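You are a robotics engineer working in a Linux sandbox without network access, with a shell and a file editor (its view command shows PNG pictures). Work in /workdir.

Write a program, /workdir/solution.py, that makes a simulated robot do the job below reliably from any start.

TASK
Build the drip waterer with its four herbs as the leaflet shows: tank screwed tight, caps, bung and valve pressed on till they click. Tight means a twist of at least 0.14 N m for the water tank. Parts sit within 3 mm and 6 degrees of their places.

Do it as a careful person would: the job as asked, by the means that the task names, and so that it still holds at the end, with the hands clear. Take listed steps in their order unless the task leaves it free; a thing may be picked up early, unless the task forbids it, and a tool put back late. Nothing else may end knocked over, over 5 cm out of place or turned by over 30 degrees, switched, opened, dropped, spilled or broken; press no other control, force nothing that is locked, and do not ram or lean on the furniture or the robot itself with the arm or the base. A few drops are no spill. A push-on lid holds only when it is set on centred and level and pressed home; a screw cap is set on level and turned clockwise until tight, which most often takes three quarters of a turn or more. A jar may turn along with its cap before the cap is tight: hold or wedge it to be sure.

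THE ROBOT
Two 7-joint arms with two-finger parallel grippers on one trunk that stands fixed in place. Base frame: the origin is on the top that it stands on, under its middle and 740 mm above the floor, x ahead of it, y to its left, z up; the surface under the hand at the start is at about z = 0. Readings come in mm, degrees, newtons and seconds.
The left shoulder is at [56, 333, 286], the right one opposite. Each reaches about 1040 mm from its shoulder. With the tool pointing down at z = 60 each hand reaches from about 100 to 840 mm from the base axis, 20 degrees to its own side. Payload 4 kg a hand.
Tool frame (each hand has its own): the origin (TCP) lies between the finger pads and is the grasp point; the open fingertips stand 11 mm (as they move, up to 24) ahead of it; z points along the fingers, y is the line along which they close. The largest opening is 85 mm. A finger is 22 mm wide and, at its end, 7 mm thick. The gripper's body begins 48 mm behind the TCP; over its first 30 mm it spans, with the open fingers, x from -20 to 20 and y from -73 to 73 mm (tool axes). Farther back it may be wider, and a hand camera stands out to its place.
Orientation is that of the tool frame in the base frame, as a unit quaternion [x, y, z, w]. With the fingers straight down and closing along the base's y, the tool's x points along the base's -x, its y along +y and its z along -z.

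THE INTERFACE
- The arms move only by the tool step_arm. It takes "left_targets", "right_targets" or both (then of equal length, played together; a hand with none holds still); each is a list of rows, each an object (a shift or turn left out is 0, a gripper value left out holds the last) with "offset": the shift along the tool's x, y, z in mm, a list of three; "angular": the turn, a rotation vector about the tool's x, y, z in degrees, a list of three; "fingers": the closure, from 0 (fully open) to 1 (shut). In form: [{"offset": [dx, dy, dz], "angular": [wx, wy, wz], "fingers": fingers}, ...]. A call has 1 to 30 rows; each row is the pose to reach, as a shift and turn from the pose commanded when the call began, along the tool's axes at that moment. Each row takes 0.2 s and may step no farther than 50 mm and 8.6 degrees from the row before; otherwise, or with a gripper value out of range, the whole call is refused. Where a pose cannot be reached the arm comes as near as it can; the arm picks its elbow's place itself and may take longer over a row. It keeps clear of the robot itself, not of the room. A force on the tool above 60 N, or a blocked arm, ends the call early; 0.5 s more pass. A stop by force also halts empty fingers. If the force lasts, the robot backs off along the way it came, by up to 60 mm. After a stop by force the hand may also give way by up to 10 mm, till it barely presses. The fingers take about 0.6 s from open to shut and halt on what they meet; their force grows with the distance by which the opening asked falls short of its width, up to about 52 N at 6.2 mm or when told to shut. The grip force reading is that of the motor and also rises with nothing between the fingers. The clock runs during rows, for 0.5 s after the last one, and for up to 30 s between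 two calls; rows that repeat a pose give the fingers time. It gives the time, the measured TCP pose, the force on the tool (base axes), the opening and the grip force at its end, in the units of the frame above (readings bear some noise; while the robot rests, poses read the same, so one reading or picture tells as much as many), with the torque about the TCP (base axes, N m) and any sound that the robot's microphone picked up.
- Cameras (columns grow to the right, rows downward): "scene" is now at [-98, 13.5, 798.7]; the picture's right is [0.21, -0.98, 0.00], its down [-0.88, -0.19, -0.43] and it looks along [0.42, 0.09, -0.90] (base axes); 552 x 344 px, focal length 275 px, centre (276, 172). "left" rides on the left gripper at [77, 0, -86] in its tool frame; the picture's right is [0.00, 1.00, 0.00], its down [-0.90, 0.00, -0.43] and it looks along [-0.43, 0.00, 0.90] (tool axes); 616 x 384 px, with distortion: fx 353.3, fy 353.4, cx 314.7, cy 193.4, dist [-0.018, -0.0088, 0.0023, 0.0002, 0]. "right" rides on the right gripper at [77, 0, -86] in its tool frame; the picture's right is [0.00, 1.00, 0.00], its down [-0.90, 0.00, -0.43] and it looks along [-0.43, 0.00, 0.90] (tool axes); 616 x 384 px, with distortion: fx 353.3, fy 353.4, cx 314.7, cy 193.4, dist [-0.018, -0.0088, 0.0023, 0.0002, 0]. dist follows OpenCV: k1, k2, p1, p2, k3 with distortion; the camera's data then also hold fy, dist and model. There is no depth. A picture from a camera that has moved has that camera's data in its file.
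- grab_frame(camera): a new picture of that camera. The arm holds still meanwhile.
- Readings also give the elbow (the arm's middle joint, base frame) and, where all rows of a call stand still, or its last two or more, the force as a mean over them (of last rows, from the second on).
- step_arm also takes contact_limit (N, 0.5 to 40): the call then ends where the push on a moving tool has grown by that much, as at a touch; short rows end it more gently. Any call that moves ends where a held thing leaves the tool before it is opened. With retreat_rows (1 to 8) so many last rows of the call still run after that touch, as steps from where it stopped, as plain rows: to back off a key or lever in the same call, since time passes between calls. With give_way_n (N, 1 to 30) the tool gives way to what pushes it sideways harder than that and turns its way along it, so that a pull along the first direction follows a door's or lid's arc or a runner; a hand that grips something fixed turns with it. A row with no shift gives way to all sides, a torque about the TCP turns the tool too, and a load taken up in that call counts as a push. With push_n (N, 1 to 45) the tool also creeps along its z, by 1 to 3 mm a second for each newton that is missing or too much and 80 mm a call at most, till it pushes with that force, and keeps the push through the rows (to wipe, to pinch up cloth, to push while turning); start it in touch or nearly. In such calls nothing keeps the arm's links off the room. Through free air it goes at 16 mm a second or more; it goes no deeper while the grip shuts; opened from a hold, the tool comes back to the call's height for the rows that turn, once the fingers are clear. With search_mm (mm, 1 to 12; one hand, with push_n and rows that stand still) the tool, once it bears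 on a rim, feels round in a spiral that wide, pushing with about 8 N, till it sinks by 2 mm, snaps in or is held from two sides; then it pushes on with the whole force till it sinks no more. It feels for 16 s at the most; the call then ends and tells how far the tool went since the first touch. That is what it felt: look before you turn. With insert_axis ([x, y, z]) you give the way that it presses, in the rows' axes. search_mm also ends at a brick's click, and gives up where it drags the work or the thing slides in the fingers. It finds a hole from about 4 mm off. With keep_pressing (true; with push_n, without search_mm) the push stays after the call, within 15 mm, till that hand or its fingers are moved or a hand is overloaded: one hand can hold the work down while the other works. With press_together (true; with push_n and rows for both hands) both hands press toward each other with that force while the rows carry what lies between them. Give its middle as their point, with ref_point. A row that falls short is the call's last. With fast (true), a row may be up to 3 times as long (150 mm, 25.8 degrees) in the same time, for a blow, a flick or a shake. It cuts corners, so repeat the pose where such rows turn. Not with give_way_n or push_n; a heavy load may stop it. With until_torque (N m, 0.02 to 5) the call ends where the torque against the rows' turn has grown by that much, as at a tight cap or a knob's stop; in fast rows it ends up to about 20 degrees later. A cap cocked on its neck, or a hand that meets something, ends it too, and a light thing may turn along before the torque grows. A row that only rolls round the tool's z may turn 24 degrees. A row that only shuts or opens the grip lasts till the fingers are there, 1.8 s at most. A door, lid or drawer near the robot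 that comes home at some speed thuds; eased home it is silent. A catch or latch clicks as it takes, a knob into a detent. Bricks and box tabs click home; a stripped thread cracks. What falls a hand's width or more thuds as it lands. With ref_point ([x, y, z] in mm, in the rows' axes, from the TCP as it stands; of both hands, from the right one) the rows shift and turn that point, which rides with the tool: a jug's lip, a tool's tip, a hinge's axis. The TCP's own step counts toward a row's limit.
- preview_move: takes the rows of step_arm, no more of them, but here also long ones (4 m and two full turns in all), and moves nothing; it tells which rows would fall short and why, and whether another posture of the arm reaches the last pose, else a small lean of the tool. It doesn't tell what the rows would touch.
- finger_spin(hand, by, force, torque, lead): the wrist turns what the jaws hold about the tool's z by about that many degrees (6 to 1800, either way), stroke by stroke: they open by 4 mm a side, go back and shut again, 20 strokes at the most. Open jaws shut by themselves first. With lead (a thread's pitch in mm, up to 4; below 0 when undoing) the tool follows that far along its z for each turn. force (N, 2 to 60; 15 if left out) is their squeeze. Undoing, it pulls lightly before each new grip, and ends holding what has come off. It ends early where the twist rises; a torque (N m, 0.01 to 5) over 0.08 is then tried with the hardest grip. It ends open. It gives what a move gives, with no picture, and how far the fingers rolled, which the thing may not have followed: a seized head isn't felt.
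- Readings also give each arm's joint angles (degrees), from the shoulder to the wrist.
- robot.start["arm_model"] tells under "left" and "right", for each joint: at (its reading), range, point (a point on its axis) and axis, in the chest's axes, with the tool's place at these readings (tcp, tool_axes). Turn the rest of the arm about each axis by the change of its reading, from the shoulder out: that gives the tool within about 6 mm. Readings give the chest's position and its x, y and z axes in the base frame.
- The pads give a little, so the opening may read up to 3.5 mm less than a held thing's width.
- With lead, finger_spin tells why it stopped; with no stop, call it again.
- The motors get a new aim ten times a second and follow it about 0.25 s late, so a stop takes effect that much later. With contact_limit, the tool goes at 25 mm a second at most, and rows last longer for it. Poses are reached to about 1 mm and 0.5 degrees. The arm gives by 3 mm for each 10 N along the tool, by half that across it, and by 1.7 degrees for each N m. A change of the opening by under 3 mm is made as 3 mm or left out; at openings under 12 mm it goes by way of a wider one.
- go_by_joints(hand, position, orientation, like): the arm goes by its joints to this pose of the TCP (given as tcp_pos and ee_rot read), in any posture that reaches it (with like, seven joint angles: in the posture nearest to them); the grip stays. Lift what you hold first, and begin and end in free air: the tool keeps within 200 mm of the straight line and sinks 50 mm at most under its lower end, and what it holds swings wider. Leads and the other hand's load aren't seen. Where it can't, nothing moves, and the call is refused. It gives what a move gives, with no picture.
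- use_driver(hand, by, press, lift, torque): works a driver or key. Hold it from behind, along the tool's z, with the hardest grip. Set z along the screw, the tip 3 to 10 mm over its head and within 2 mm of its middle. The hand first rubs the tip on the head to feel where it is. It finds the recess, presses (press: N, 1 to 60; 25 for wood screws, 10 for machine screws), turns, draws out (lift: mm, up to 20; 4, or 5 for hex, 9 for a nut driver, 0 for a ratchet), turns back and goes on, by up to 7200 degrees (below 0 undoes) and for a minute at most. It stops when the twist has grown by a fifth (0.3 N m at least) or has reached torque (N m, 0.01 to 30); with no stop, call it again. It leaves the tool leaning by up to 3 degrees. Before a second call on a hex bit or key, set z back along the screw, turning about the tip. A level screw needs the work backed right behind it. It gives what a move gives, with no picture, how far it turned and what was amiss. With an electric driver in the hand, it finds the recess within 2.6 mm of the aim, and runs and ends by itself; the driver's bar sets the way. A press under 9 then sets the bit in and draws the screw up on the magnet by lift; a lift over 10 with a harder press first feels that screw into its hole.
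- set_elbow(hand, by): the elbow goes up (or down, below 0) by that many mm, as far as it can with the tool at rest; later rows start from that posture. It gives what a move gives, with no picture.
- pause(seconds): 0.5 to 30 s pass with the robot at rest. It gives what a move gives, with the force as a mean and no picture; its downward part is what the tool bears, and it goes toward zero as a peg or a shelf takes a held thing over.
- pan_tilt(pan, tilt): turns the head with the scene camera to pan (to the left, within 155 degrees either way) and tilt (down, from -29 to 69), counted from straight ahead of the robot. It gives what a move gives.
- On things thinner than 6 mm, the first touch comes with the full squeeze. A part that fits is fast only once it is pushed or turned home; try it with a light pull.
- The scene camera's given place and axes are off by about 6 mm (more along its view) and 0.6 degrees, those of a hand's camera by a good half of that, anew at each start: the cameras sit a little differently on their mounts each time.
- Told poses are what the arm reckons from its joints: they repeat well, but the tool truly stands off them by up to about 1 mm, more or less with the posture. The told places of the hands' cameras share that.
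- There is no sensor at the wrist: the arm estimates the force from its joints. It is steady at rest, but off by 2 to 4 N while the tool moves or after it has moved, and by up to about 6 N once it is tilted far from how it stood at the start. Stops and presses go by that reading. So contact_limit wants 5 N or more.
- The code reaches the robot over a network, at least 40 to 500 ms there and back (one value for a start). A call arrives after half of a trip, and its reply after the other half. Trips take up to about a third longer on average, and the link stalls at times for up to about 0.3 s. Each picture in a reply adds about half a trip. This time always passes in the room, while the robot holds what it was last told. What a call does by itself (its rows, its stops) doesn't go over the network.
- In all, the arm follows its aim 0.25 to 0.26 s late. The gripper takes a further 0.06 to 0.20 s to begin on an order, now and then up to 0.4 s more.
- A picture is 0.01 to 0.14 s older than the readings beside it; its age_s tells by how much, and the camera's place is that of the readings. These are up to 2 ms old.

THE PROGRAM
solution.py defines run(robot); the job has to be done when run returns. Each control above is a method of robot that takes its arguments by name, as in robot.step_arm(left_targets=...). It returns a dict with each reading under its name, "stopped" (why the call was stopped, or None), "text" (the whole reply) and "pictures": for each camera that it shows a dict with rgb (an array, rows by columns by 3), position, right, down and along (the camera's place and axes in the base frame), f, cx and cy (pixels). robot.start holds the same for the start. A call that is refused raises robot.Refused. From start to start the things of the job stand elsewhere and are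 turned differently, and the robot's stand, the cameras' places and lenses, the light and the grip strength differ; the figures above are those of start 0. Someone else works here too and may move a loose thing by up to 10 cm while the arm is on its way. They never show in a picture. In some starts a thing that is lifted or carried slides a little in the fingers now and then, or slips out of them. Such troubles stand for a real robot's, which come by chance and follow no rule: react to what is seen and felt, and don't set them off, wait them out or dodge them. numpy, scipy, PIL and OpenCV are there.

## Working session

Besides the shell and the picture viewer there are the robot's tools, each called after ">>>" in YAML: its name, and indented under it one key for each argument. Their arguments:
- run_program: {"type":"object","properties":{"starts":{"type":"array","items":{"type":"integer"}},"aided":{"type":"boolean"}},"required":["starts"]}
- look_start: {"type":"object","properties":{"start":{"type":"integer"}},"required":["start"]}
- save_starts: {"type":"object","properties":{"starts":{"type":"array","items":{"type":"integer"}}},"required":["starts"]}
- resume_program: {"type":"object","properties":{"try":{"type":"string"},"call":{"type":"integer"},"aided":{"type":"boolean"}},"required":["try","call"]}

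Start 0 reads:
time_s: 0.0
left_tcp_pos: [377.7, 261.1, 332.7]
left_ee_rot: [-0.001, 1.0, 0.0, 0.001]
left_wrist_force: [0.0, 0.0, 0.0]
left_moment: [0.0, 0.0, 0.0]
left_opening: 85.3
left_grip_force: 0.1
left_joint angles: [-52.4, 30.4, -98.8, 97.8, 30.1, 87.6, 130.9]
left_elbow: [175.9, 501.9, 651.9]
right_tcp_pos: [451.9, -84.5, 272.0]
right_ee_rot: [-0.001, 1.0, 0.0, 0.0]
right_wrist_force: [0.0, 0.0, 0.0]
right_moment: [0.0, 0.0, 0.0]
right_opening: 85.3
right_grip_force: 0.1
right_joint angles: [12.5, 25.6, -29.8, 83.7, 12.9, 74.0, 136.7]
right_elbow: [236.2, -297.2, 666.7]
chest position: [-0.1, -0.1, 285.8]
chest axes: [[1.0, 0.0004, 0.0], [-0.0004, 1.0, 0.0], [0.0, 0.0, 1.0]]
head pan, tilt: [12.4, 64.8]
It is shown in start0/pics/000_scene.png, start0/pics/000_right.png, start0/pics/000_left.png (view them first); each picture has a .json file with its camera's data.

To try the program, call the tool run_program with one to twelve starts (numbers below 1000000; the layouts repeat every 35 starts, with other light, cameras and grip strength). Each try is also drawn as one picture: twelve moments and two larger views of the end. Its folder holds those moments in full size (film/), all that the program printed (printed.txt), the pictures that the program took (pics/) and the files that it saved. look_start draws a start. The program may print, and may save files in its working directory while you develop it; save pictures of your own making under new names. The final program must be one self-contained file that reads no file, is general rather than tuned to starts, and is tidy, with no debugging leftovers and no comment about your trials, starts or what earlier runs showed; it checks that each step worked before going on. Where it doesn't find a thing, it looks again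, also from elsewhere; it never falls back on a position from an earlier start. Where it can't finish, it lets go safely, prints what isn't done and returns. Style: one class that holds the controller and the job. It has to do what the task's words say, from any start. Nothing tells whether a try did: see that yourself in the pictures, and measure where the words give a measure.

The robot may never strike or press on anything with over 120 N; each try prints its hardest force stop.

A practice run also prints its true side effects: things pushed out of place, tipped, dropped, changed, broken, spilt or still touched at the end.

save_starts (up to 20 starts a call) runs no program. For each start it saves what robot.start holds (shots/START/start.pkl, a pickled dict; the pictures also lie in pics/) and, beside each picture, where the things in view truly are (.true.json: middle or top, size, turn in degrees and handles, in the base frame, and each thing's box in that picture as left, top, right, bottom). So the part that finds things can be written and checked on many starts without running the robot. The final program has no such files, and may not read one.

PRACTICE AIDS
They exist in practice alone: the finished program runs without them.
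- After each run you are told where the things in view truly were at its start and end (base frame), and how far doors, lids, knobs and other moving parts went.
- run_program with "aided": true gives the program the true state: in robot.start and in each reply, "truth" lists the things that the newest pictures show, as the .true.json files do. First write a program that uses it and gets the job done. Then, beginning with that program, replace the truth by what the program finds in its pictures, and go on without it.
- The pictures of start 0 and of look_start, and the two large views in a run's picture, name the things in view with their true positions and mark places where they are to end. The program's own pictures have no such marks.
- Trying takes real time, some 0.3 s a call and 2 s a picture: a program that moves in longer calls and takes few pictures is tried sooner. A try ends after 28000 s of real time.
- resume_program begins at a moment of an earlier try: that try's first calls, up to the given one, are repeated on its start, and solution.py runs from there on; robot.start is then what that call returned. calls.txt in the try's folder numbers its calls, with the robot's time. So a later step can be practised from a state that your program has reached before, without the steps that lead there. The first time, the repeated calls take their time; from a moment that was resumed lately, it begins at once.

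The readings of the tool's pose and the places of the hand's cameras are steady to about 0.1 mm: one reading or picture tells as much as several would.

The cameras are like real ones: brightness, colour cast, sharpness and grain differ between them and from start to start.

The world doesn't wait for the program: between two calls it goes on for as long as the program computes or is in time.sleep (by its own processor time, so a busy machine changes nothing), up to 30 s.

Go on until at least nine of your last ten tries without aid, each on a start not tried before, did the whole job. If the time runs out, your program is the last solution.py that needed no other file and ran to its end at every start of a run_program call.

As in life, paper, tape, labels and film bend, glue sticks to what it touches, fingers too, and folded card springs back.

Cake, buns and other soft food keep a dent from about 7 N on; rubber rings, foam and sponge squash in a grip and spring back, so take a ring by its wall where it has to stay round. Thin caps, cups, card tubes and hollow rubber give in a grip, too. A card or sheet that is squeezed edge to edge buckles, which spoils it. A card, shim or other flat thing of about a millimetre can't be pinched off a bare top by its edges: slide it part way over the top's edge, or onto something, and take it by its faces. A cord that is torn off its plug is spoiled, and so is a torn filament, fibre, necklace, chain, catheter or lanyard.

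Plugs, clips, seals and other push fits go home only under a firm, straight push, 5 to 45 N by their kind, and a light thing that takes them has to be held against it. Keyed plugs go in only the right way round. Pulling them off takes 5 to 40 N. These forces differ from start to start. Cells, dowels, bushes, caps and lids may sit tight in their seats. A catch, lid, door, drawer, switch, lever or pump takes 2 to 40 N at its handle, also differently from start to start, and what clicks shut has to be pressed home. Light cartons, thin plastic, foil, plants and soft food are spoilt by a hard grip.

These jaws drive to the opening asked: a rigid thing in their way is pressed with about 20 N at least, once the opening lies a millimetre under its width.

```bash
cd /workdir; ls -laR . | head -50; for f in start0/pics/*.json; do echo $f; cat $f; echo; done
```

```text
.:
total 16
drwxr-xr-x  4 agent agent 4096 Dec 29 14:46 .
drwxr-xr-x 22 root  root  4096 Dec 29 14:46 ..
drwxr-xr-x  2 agent agent 4096 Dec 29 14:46 pics
drwxr-xr-x  3 agent agent 4096 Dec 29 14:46 start0

./pics:
total 8
drwxr-xr-x 2 agent agent 4096 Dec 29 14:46 .
drwxr-xr-x 4 agent agent 4096 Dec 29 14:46 ..

./start0:
total 12
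drwxr-xr-x 3 agent agent 4096 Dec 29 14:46 .
drwxr-xr-x 4 agent agent 4096 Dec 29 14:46 ..
drwxr-xr-x 2 agent agent 4096 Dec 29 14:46 pics

./start0/pics:
total 912
drwxr-xr-x 2 agent agent   4096 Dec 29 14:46 .
drwxr-xr-x 3 agent agent   4096 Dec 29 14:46 ..
-rw-r--r-- 1 agent agent    268 Jan  1  1970 000_left.json
-rw-r--r-- 1 agent agent 326099 Jan  1  1970 000_left.png
-rw-r--r-- 1 agent agent    271 Jan  1  1970 000_right.json
-rw-r--r-- 1 agent agent 278956 Jan  1  1970 000_right.png
-rw-r--r-- 1 agent agent    192 Jan  1  1970 000_scene.json
-rw-r--r-- 1 agent agent 302884 Jan  1  1970 000_scene.png
start0/pics/000_left.json
{"position": [300.9, 260.3, 419.1], "right": [-0.0003, 1.0, 0.0001], "down": [0.9019, 0.0003, 0.432], "along": [0.432, 0.0003, -0.9019], "f": 353.3, "cx": 314.7, "cy": 193.4, "fy": 353.4, "dist": [-0.018, -0.0088, 0.0023, 0.0002, 0], "model": "radial", "age_s": 0.023}
start0/pics/000_right.json
{"position": [375.6, -85.3, 357.7], "right": [-0.001, 1.0, -0.0007], "down": [0.9022, 0.0011, 0.4314], "along": [0.4314, -0.0002, -0.9022], "f": 353.3, "cx": 314.7, "cy": 193.4, "fy": 353.4, "dist": [-0.018, -0.0088, 0.0023, 0.0002, 0], "model": "radial", "age_s": 0.031}
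start0/pics/000_scene.json
{"position": [-98.0, 13.5, 798.7], "right": [0.2145, -0.9767, 0.0], "down": [-0.8837, -0.1941, -0.426], "along": [0.416, 0.0914, -0.9047], "f": 275.0, "cx": 276.0, "cy": 172.0, "age_s": 0.033}
```

View /workdir/start0/pics/000_scene.png

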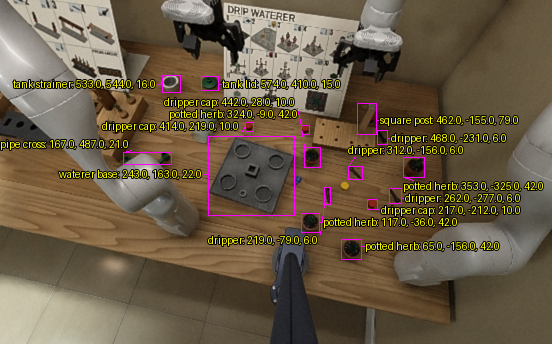

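View /workdir/start0/pics/000_right.png

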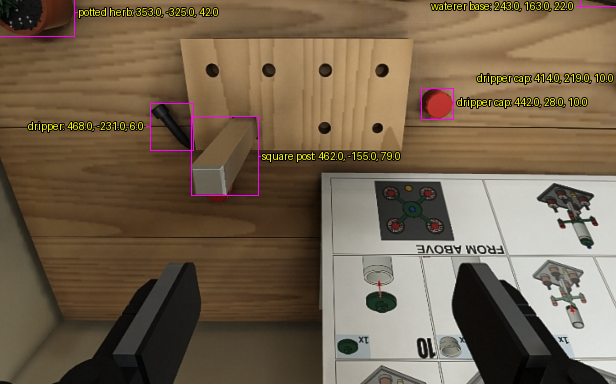

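View /workdir/start0/pics/000_left.png

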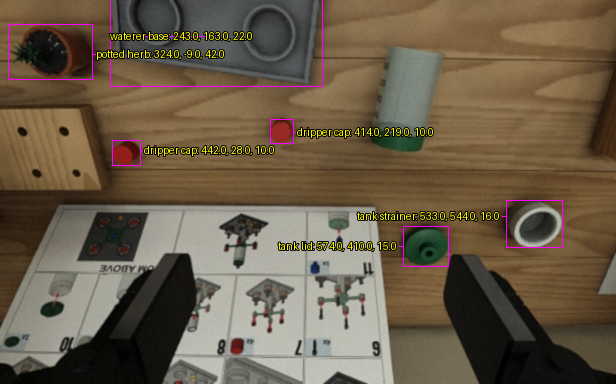

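>>> save_starts:
  starts: [0,1,2,3,4,5,6,7,8,9,10,11,12,13,14,15,16,17,18,19]

```text
shots/0: start.pkl, pics/000_scene.true.json, pics/000_right.true.json, pics/000_left.true.json
shots/1: start.pkl, pics/000_scene.true.json, pics/000_right.true.json, pics/000_left.true.json
shots/2: start.pkl, pics/000_scene.true.json, pics/000_right.true.json, pics/000_left.true.json
shots/3: start.pkl, pics/000_scene.true.json, pics/000_right.true.json, pics/000_left.true.json
shots/4: start.pkl, pics/000_scene.true.json, pics/000_right.true.json, pics/000_left.true.json
shots/5: start.pkl, pics/000_scene.true.json, pics/000_right.true.json, pics/000_left.true.json
shots/6: start.pkl, pics/000_scene.true.json, pics/000_right.true.json, pics/000_left.true.json
shots/7: start.pkl, pics/000_scene.true.json, pics/000_right.true.json, pics/000_left.true.json
shots/8: start.pkl, pics/000_scene.true.json, pics/000_right.true.json, pics/000_left.true.json
shots/9: start.pkl, pics/000_scene.true.json, pics/000_right.true.json, pics/000_left.true.json
shots/10: start.pkl, pics/000_scene.true.json, pics/000_right.true.json, pics/000_left.true.json
shots/11: start.pkl, pics/000_scene.true.json, pics/000_right.true.json, pics/000_left.true.json
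shots/12: start.pkl, pics/000_scene.true.json, pics/000_right.true.json, pics/000_left.true.json
shots/13: start.pkl, pics/000_scene.true.json, pics/000_right.true.json, pics/000_left.true.json
shots/14: start.pkl, pics/000_scene.true.json, pics/000_right.true.json, pics/000_left.true.json
shots/15: start.pkl, pics/000_scene.true.json, pics/000_right.true.json, pics/000_left.true.json
shots/16: start.pkl, pics/000_scene.true.json, pics/000_right.true.json, pics/000_left.true.json
shots/17: start.pkl, pics/000_scene.true.json, pics/000_right.true.json, pics/000_left.true.json
shots/18: start.pkl, pics/000_scene.true.json, pics/000_right.true.json, pics/000_left.true.json
shots/19: start.pkl, pics/000_scene.true.json, pics/000_right.true.json, pics/000_left.true.json
```

```bash
cd /workdir; nproc; free -g; python3 -c "import sys,numpy,scipy,cv2,PIL; print(sys.version,numpy.__version__,scipy.__version__,cv2.__version__,PIL.__version__)"; pip list 2>/dev/null
```

```text
2
               total        used        free      shared  buff/cache   available
Mem:               3           0           3           0           0           3
Swap:              0           0           0
3.13.15 (main, Aug  5 2026, 12:25:43) [GCC 15.3.0] 2.3.5 1.16.1 4.12.0 12.3.0
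```

```bash
cd /workdir; cat shots/0/pics/000_scene.true.json; echo; cat shots/0/pics/000_right.true.json; echo; cat shots/0/pics/000_left.true.json; python3 -c "
import pickle
s=pickle.load(open('shots/0/start.pkl','rb'))
for k,v in s.items():
    if k=='pictures':
        for c,p in v.items(): print(c,{a:(b if a!='rgb' else b.shape) for a,b in p.items()})
    else: print(k,v)
"
```

```text
{"time_s": 0.0, "things": [{"name": "waterer base", "centre": [243.0, 163.0, 22.0], "size": [210.0, 210.0, 44.0], "yaw": -98.0, "tilt": 0, "foot_top_z": [0.0, 44.0], "box": [208, 136, 294, 215]}, {"name": "square post", "centre": [462.0, -155.0, 79.0], "size": [20.0, 20.0, 150.0], "yaw": -90.0, "tilt": 0, "foot_top_z": [4.0, 154.0], "box": [357, 103, 376, 134]}, {"name": "pipe cross", "centre": [167.0, 487.0, 21.0], "size": [140.0, 138.0, 42.0], "yaw": 109.0, "tilt": 0, "foot_top_z": [0.0, 42.0], "box": [123, 152, 171, 164]}, {"name": "potted herb", "centre": [117.0, -36.0, 42.0], "size": [50.0, 50.0, 83.0], "yaw": -41.0, "tilt": 0, "foot_top_z": [0.0, 83.0], "box": [301, 213, 319, 232]}, {"name": "dripper", "centre": [312.0, -156.0, 6.0], "size": [15.0, 15.0, 52.0], "yaw": 143.0, "tilt": 86, "foot_top_z": [-5.0, 17.0], "box": [348, 166, 362, 179]}, {"name": "potted herb", "centre": [65.0, -156.0, 42.0], "size": [50.0, 50.0, 83.0], "yaw": -113.0, "tilt": 0, "foot_top_z": [0.0, 83.0], "box": [341, 239, 361, 259]}, {"name": "dripper", "centre": [468.0, -231.0, 6.0], "size": [15.0, 15.0, 52.0], "yaw": 121.0, "tilt": 86, "foot_top_z": [-5.0, 17.0], "box": [377, 130, 387, 144]}, {"name": "potted herb", "centre": [324.0, -9.0, 42.0], "size": [50.0, 50.0, 83.0], "yaw": -53.0, "tilt": 0, "foot_top_z": [0.0, 83.0], "box": [304, 147, 320, 167]}, {"name": "dripper", "centre": [219.0, -79.0, 6.0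], "size": [15.0, 15.0, 52.0], "yaw": 105.0, "tilt": 86, "foot_top_z": [-5.0, 17.0], "box": [324, 187, 330, 204]}, {"name": "potted herb", "centre": [353.0, -325.0, 42.0], "size": [50.0, 50.0, 83.0], "yaw": -171.0, "tilt": 0, "foot_top_z": [0.0, 83.0], "box": [403, 157, 424, 177]}, {"name": "dripper", "centre": [262.0, -277.0, 6.0], "size": [15.0, 15.0, 52.0], "yaw": -58.0, "tilt": 86, "foot_top_z": [-5.0, 17.0], "box": [389, 188, 401, 203]}, {"name": "tank strainer", "centre": [533.0, 544.0, 16.0], "size": [59.0, 59.0, 31.0], "yaw": 127.0, "tilt": 0, "foot_top_z": [0.0, 31.0], "box": [162, 75, 180, 92]}, {"name": "tank lid", "centre": [574.0, 410.0, 15.0], "size": [59.0, 59.0, 30.0], "yaw": 69.0, "tilt": 0, "foot_top_z": [0.0, 30.0], "box": [201, 76, 218, 90]}, {"name": "dripper cap", "centre": [217.0, -212.0, 10.0], "size": [25.0, 25.0, 20.0], "yaw": -57.0, "tilt": 0, "foot_top_z": [0.0, 20.0], "box": [367, 199, 377, 209]}, {"name": "dripper cap", "centre": [442.0, 28.0, 10.0], "size": [25.0, 25.0, 20.0], "yaw": 162.0, "tilt": 0, "foot_top_z": [0.0, 20.0], "box": [301, 125, 309, 134]}, {"name": "dripper cap", "centre": [414.0, 219.0, 10.0], "size": [25.0, 25.0, 20.0], "yaw": -141.0, "tilt": 0, "foot_top_z": [0.0, 20.0], "box": [245, 122, 253, 131]}]}
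{"time_s": 0.0, "things": [{"name": "waterer base", "centre": [243.0, 163.0, 22.0], "size": [210.0, 210.0, 44.0], "yaw": -98.0, "tilt": 0, "foot_top_z": [0.0, 44.0], "box": [580, -5, 631, 6]}, {"name": "square post", "centre": [462.0, -155.0, 79.0], "size": [20.0, 20.0, 150.0], "yaw": -90.0, "tilt": 0, "foot_top_z": [4.0, 154.0], "box": [191, 116, 258, 195]}, {"name": "pipe cross", "centre": [167.0, 487.0, 21.0], "size": [140.0, 138.0, 42.0], "yaw": 109.0, "tilt": 0, "foot_top_z": [0.0, 42.0]}, {"name": "potted herb", "centre": [117.0, -36.0, 42.0], "size": [50.0, 50.0, 83.0], "yaw": -41.0, "tilt": 0, "foot_top_z": [0.0, 83.0]}, {"name": "dripper", "centre": [312.0, -156.0, 6.0], "size": [15.0, 15.0, 52.0], "yaw": 143.0, "tilt": 86, "foot_top_z": [-5.0, 17.0]}, {"name": "potted herb", "centre": [65.0, -156.0, 42.0], "size": [50.0, 50.0, 83.0], "yaw": -113.0, "tilt": 0, "foot_top_z": [0.0, 83.0]}, {"name": "dripper", "centre": [468.0, -231.0, 6.0], "size": [15.0, 15.0, 52.0], "yaw": 121.0, "tilt": 86, "foot_top_z": [-5.0, 17.0], "box": [150, 103, 193, 150]}, {"name": "potted herb", "centre": [324.0, -9.0, 42.0], "size": [50.0, 50.0, 83.0], "yaw": -53.0, "tilt": 0, "foot_top_z": [0.0, 83.0]}, {"name": "dripper", "centre": [219.0, -79.0, 6.0], "size": [15.0, 15.0, 52.0], "yaw": 105.0, "tilt": 86, "foot_top_z": [-5.0, 17.0]}, {"name": "potted herb", "centre": [353.0, -325.0, 42.0], "size": [50.0, 50.0, 83.0], "yaw": -171.0, "tilt": 0, "foot_top_z": [0.0, 83.0], "box": [-2, -6, 74, 36]}, {"name": "dripper", "centre": [262.0, -277.0, 6.0], "size": [15.0, 15.0, 52.0], "yaw": -58.0, "tilt": 86, "foot_top_z": [-5.0, 17.0]}, {"name": "tank strainer", "centre": [533.0, 544.0, 16.0], "size": [59.0, 59.0, 31.0], "yaw": 127.0, "tilt": 0, "foot_top_z": [0.0, 31.0]}, {"name": "tank lid",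 "centre": [574.0, 410.0, 15.0], "size": [59.0, 59.0, 30.0], "yaw": 69.0, "tilt": 0, "foot_top_z": [0.0, 30.0]}, {"name": "dripper cap", "centre": [217.0, -212.0, 10.0], "size": [25.0, 25.0, 20.0], "yaw": -57.0, "tilt": 0, "foot_top_z": [0.0, 20.0]}, {"name": "dripper cap", "centre": [442.0, 28.0, 10.0], "size": [25.0, 25.0, 20.0], "yaw": 162.0, "tilt": 0, "foot_top_z": [0.0, 20.0], "box": [421, 88, 453, 119]}, {"name": "dripper cap", "centre": [414.0, 219.0, 10.0], "size": [25.0, 25.0, 20.0], "yaw": -141.0, "tilt": 0, "foot_top_z": [0.0, 20.0], "box": [617, 62, 634, 90]}]}
{"time_s": 0.0, "things": [{"name": "waterer base", "centre": [243.0, 163.0, 22.0], "size": [210.0, 210.0, 44.0], "yaw": -98.0, "tilt": 0, "foot_top_z": [0.0, 44.0], "box": [110, -9, 322, 86]}, {"name": "square post", "centre": [462.0, -155.0, 79.0], "size": [20.0, 20.0, 150.0], "yaw": -90.0, "tilt": 0, "foot_top_z": [4.0, 154.0]}, {"name": "pipe cross", "centre": [167.0, 487.0, 21.0], "size": [140.0, 138.0, 42.0], "yaw": 109.0, "tilt": 0, "foot_top_z": [0.0, 42.0]}, {"name": "potted herb", "centre": [117.0, -36.0, 42.0], "size": [50.0, 50.0, 83.0], "yaw": -41.0, "tilt": 0, "foot_top_z": [0.0, 83.0]}, {"name": "dripper", "centre": [312.0, -156.0, 6.0], "size": [15.0, 15.0, 52.0], "yaw": 143.0, "tilt": 86, "foot_top_z": [-5.0, 17.0]}, {"name": "potted herb", "centre": [65.0, -156.0, 42.0], "size": [50.0, 50.0, 83.0], "yaw": -113.0, "tilt": 0, "foot_top_z": [0.0, 83.0]}, {"name": "dripper", "centre": [468.0, -231.0, 6.0], "size": [15.0, 15.0, 52.0], "yaw": 121.0, "tilt": 86, "foot_top_z": [-5.0, 17.0]}, {"name": "potted herb", "centre": [324.0, -9.0, 42.0], "size": [50.0, 50.0, 83.0], "yaw": -53.0, "tilt": 0, "foot_top_z": [0.0, 83.0], "box": [8, 24, 92, 79]}, {"name": "dripper", "centre": [219.0, -79.0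, 6.0], "size": [15.0, 15.0, 52.0], "yaw": 105.0, "tilt": 86, "foot_top_z": [-5.0, 17.0]}, {"name": "potted herb", "centre": [353.0, -325.0, 42.0], "size": [50.0, 50.0, 83.0], "yaw": -171.0, "tilt": 0, "foot_top_z": [0.0, 83.0]}, {"name": "dripper", "centre": [262.0, -277.0, 6.0], "size": [15.0, 15.0, 52.0], "yaw": -58.0, "tilt": 86, "foot_top_z": [-5.0, 17.0]}, {"name": "tank strainer", "centre": [533.0, 544.0, 16.0], "size": [59.0, 59.0, 31.0], "yaw": 127.0, "tilt": 0, "foot_top_z": [0.0, 31.0], "box": [506, 200, 562, 247]}, {"name": "tank lid", "centre": [574.0, 410.0, 15.0], "size": [59.0, 59.0, 30.0], "yaw": 69.0, "tilt": 0, "foot_top_z": [0.0, 30.0], "box": [403, 226, 448, 266]}, {"name": "dripper cap", "centre": [217.0, -212.0, 10.0], "size": [25.0, 25.0, 20.0], "yaw": -57.0, "tilt": 0, "foot_top_z": [0.0, 20.0]}, {"name": "dripper cap", "centre": [442.0, 28.0, 10.0], "size": [25.0, 25.0, 20.0], "yaw": 162.0, "tilt": 0, "foot_top_z": [0.0, 20.0], "box": [112, 140, 140, 165]}, {"name": "dripper cap", "centre": [414.0, 219.0, 10.0], "size": [25.0, 25.0, 20.0], "yaw": -141.0, "tilt": 0, "foot_top_z": [0.0, 20.0], "box": [270, 119, 293, 143]}]}stopped None
text time_s: 0.0
left_tcp_pos: [377.7, 261.1, 332.7]
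left_ee_rot: [-0.001, 1.0, 0.0, 0.001]
left_wrist_force: [0.0, 0.0, 0.0]
left_moment: [0.0, 0.0, 0.0]
left_opening: 85.3
left_grip_force: 0.1
left_joint angles: [-52.4, 30.4, -98.8, 97.8, 30.1, 87.6, 130.9]
left_elbow: [175.9, 501.9, 651.9]
right_tcp_pos: [451.9, -84.5, 272.0]
right_ee_rot: [-0.001, 1.0, 0.0, 0.0]
right_wrist_force: [0.0, 0.0, 0.0]
right_moment: [0.0, 0.0, 0.0]
right_opening: 85.3
right_grip_force: 0.1
right_joint angles: [12.5, 25.6, -29.8, 83.7, 12.9, 74.0, 136.7]
right_elbow: [236.2, -297.2, 666.7]
chest position: [-0.1, -0.1, 285.8]
chest axes: [[1.0, 0.0004, 0.0], [-0.0004, 1.0, 0.0], [0.0, 0.0, 1.0]]
head pan, tilt: [12.4, 64.8]
time_s 0.0
left_tcp_pos [377.7, 261.1, 332.7]
left_ee_rot [-0.001, 1.0, 0.0, 0.001]
left_wrist_force [0.0, 0.0, 0.0]
left_moment [0.0, 0.0, 0.0]
left_opening 85.3
left_grip_force 0.1
left_joint angles [-52.4, 30.4, -98.8, 97.8, 30.1, 87.6, 130.9]
left_elbow [175.9, 501.9, 651.9]
right_tcp_pos [451.9, -84.5, 272.0]
right_ee_rot [-0.001, 1.0, 0.0, 0.0]
right_wrist_force [0.0, 0.0, 0.0]
right_moment [0.0, 0.0, 0.0]
right_opening 85.3
right_grip_force 0.1
right_joint angles [12.5, 25.6, -29.8, 83.7, 12.9, 74.0, 136.7]
right_elbow [236.2, -297.2, 666.7]
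chest position [-0.1, -0.1, 285.8]
chest axes [[1.0, 0.0004, 0.0], [-0.0004, 1.0, 0.0], [0.0, 0.0, 1.0]]
head pan, tilt [12.4, 64.8]
scene {'position': array([-98. ,  13.5, 798.7]), 'right': array([ 0.2145, -0.9767,  0.    ]), 'down': array([-0.8837, -0.1941, -0.426 ]), 'along': array([ 0.416 ,  0.0914, -0.9047]), 'f': 275.0, 'cx': 276.0, 'cy': 172.0, 'age_s': 0.033, 'rgb': (344, 552, 3)}
right {'position': array([375.6, -85.3, 357.7]), 'right': array([-1.e-03,  1.e+00, -7.e-04]), 'down': array([0.9022, 0.0011, 0.4314]), 'along': array([ 4.314e-01, -2.000e-04, -9.022e-01]), 'f': 353.3, 'cx': 314.7, 'cy': 193.4, 'fy': 353.4, 'dist': array([-0.018 , -0.0088,  0.0023,  0.0002,  0.    ]), 'model': 'radial', 'age_s': 0.031, 'rgb': (384, 616, 3)}
left {'position': array([300.9, 260.3, 419.1]), 'right': array([-3.e-04,  1.e+00,  1.e-04]), 'down': array([9.019e-01, 3.000e-04, 4.320e-01]), 'along': array([ 4.320e-01,  3.000e-04, -9.019e-01]), 'f': 353.3, 'cx': 314.7, 'cy': 193.4, 'fy': 353.4, 'dist': array([-0.018 , -0.0088,  0.0023,  0.0002,  0.    ]), 'model': 'radial', 'age_s': 0.023, 'rgb': (384, 616, 3)}
arm_model {'left': {'at': [-52.44, 30.38, -98.8, 97.85, 30.08, 87.64, 130.86], 'range': [[-175.0, 175.0], [-126.0, 126.0], [-175.0, 175.0], [2.0, 145.0], [-175.0, 175.0], [-117.0, 117.0], [-175.0, 175.0]], 'point': [[60.0, 330.0, -128.3], [55.7, 333.3, 0.0], [115.5, 421.5, 181.5], [176.3, 502.1, 366.2], [308.6, 341.0, 360.8], [377.8, 260.9, 356.5], [377.8, 261.0, 189.0]], 'axis': [[0.0, 0.0, -1.0], [-0.7928, 0.6095, 0.0], [0.3082, 0.4009, 0.8627], [0.6409, 0.5826, -0.4998], [0.6543, -0.7551, -0.0412], [0.7558, 0.6548, 0.0012], [0.0009, 0.0008, -1.0]], 'slides': [False, False, False, False, False, False, False], 'tcp': [377.9, 261.1, 47.0], 'tool_axes': [[-1.0, -0.0009, -0.0009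], [-0.0009, 1.0, 0.0008], [0.0009, 0.0008, -1.0]]}, 'right': {'at': [12.46, 25.63, -29.78, 83.72, 12.92, 74.03, 136.69], 'range': [[-175.0, 175.0], [-126.0, 126.0], [-175.0, 175.0], [2.0, 145.0], [-175.0, 175.0], [-117.0, 117.0], [-175.0, 175.0]], 'point': [[60.0, -330.0, -128.3], [61.2, -335.2, 0.0], [151.4, -321.8, 189.7], [236.3, -297.4, 380.8], [378.0, -155.0, 324.9], [451.9, -85.0, 295.8], [451.9, -84.8, 128.3]], 'axis': [[0.0, 0.0, 1.0], [-0.2158, 0.9764, 0.0], [-0.4224, -0.0934, -0.9016], [-0.6246, 0.7508, 0.2149], [-0.6991, -0.6602, 0.2746], [-0.6866, 0.727, -0.0001], [-0.0005, -0.0003, 1.0]], 'slides': [False, False, False, False, False, False, False], 'tcp': [452.0, -84.7, -13.7], 'tool_axes': [[-1.0, -0.0009, -0.0005], [-0.0009, 1.0, 0.0003], [0.0005, 0.0003, -1.0]]}}
```

>>> save_starts:
  starts: [20,21,22,23,24,25,26,27,28,29,30,31,32,33,34]

```text
shots/20: start.pkl, pics/000_scene.true.json, pics/000_right.true.json, pics/000_left.true.json
shots/21: start.pkl, pics/000_scene.true.json, pics/000_right.true.json, pics/000_left.true.json
shots/22: start.pkl, pics/000_scene.true.json, pics/000_right.true.json, pics/000_left.true.json
shots/23: start.pkl, pics/000_scene.true.json, pics/000_right.true.json, pics/000_left.true.json
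shots/24: start.pkl, pics/000_scene.true.json, pics/000_right.true.json, pics/000_left.true.json
shots/25: start.pkl, pics/000_scene.true.json, pics/000_right.true.json, pics/000_left.true.json
shots/26: start.pkl, pics/000_scene.true.json, pics/000_right.true.json, pics/000_left.true.json
shots/27: start.pkl, pics/000_scene.true.json, pics/000_right.true.json, pics/000_left.true.json
shots/28: start.pkl, pics/000_scene.true.json, pics/000_right.true.json, pics/000_left.true.json
shots/29: start.pkl, pics/000_scene.true.json, pics/000_right.true.json, pics/000_left.true.json
shots/30: start.pkl, pics/000_scene.true.json, pics/000_right.true.json, pics/000_left.true.json
shots/31: start.pkl, pics/000_scene.true.json, pics/000_right.true.json, pics/000_left.true.json
shots/32: start.pkl, pics/000_scene.true.json, pics/000_right.true.json, pics/000_left.true.json
shots/33: start.pkl, pics/000_scene.true.json, pics/000_right.true.json, pics/000_left.true.json
shots/34: start.pkl, pics/000_scene.true.json, pics/000_right.true.json, pics/000_left.true.json
```

>>> look_start:
  start: 1

```text
time_s: 0.0
left_tcp_pos: [415.1, 197.6, 286.0]
left_ee_rot: [0.0, 1.0, 0.0, 0.0]
left_wrist_force: [0.0, 0.0, 0.0]
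left_moment: [0.0, 0.0, 0.0]
left_opening: 85.2
left_grip_force: 0.1
left_joint angles: [-10.3, 14.9, -38.7, 96.9, 9.8, 71.6, 149.4]
left_elbow: [161.0, 354.9, 692.9]
right_tcp_pos: [480.9, -252.9, 252.1]
right_ee_rot: [0.0, 1.0, 0.0, 0.0]
right_wrist_force: [0.0, 0.0, 0.0]
right_moment: [0.0, 0.0, 0.0]
right_opening: 85.2
right_grip_force: 0.1
right_joint angles: [-24.6, 27.9, -52.5, 92.3, 23.0, 71.3, 147.8]
right_elbow: [231.9, -417.0, 659.9]
chest position: [-0.1, 0.1, 285.7]
chest axes: [[1.0, 0.0, 0.0], [0.0, 1.0, 0.0], [0.0, 0.0, 1.0]]
head pan, tilt: [-3.8, 68.8]
pictures: runs/003_start1/pics/000_scene.png, runs/003_start1/pics/000_right.png, runs/003_start1/pics/000_left.png
```

View /workdir/runs/003_start1/pics/000_scene.png

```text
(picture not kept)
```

```bash
cd /workdir; mkdir -p tmp; cat > mont.py <<'E'
import sys,cv2,numpy as np
def mont(files,out,cols=3,scale=1.0):
    ims=[cv2.imread(f) if isinstance(f,str) else f for f in files]
    ims=[cv2.resize(i,None,fx=scale,fy=scale,interpolation=cv2.INTER_CUBIC if scale>1 else cv2.INTER_AREA) if scale!=1 else i for i in ims]
    h=max(i.shape[0] for i in ims); w=max(i.shape[1] for i in ims)
    rows=(len(ims)+cols-1)//cols
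    M=np.zeros((rows*h,cols*w,3),np.uint8)
    for k,i in enumerate(ims):
        M[k//cols*h:k//cols*h+i.shape[0],k%cols*w:k%cols*w+i.shape[1]]=i
        if isinstance(files[k],str): cv2.putText(M,files[k].split('/')[-1][:-4],(k%cols*w+3,k//cols*h+12),0,0.4,(0,255,255),1)
    cv2.imwrite(out,M)
if __name__=='__main__':
    mont(sys.argv[4:],sys.argv[1],int(sys.argv[2]),float(sys.argv[3]))
E
python3 mont.py tmp/a.png 3 1 shots/{0,1,2,3,4,5,6,7,8,9,10,11}/pics/000_scene.png
```

```text
(no output)
```

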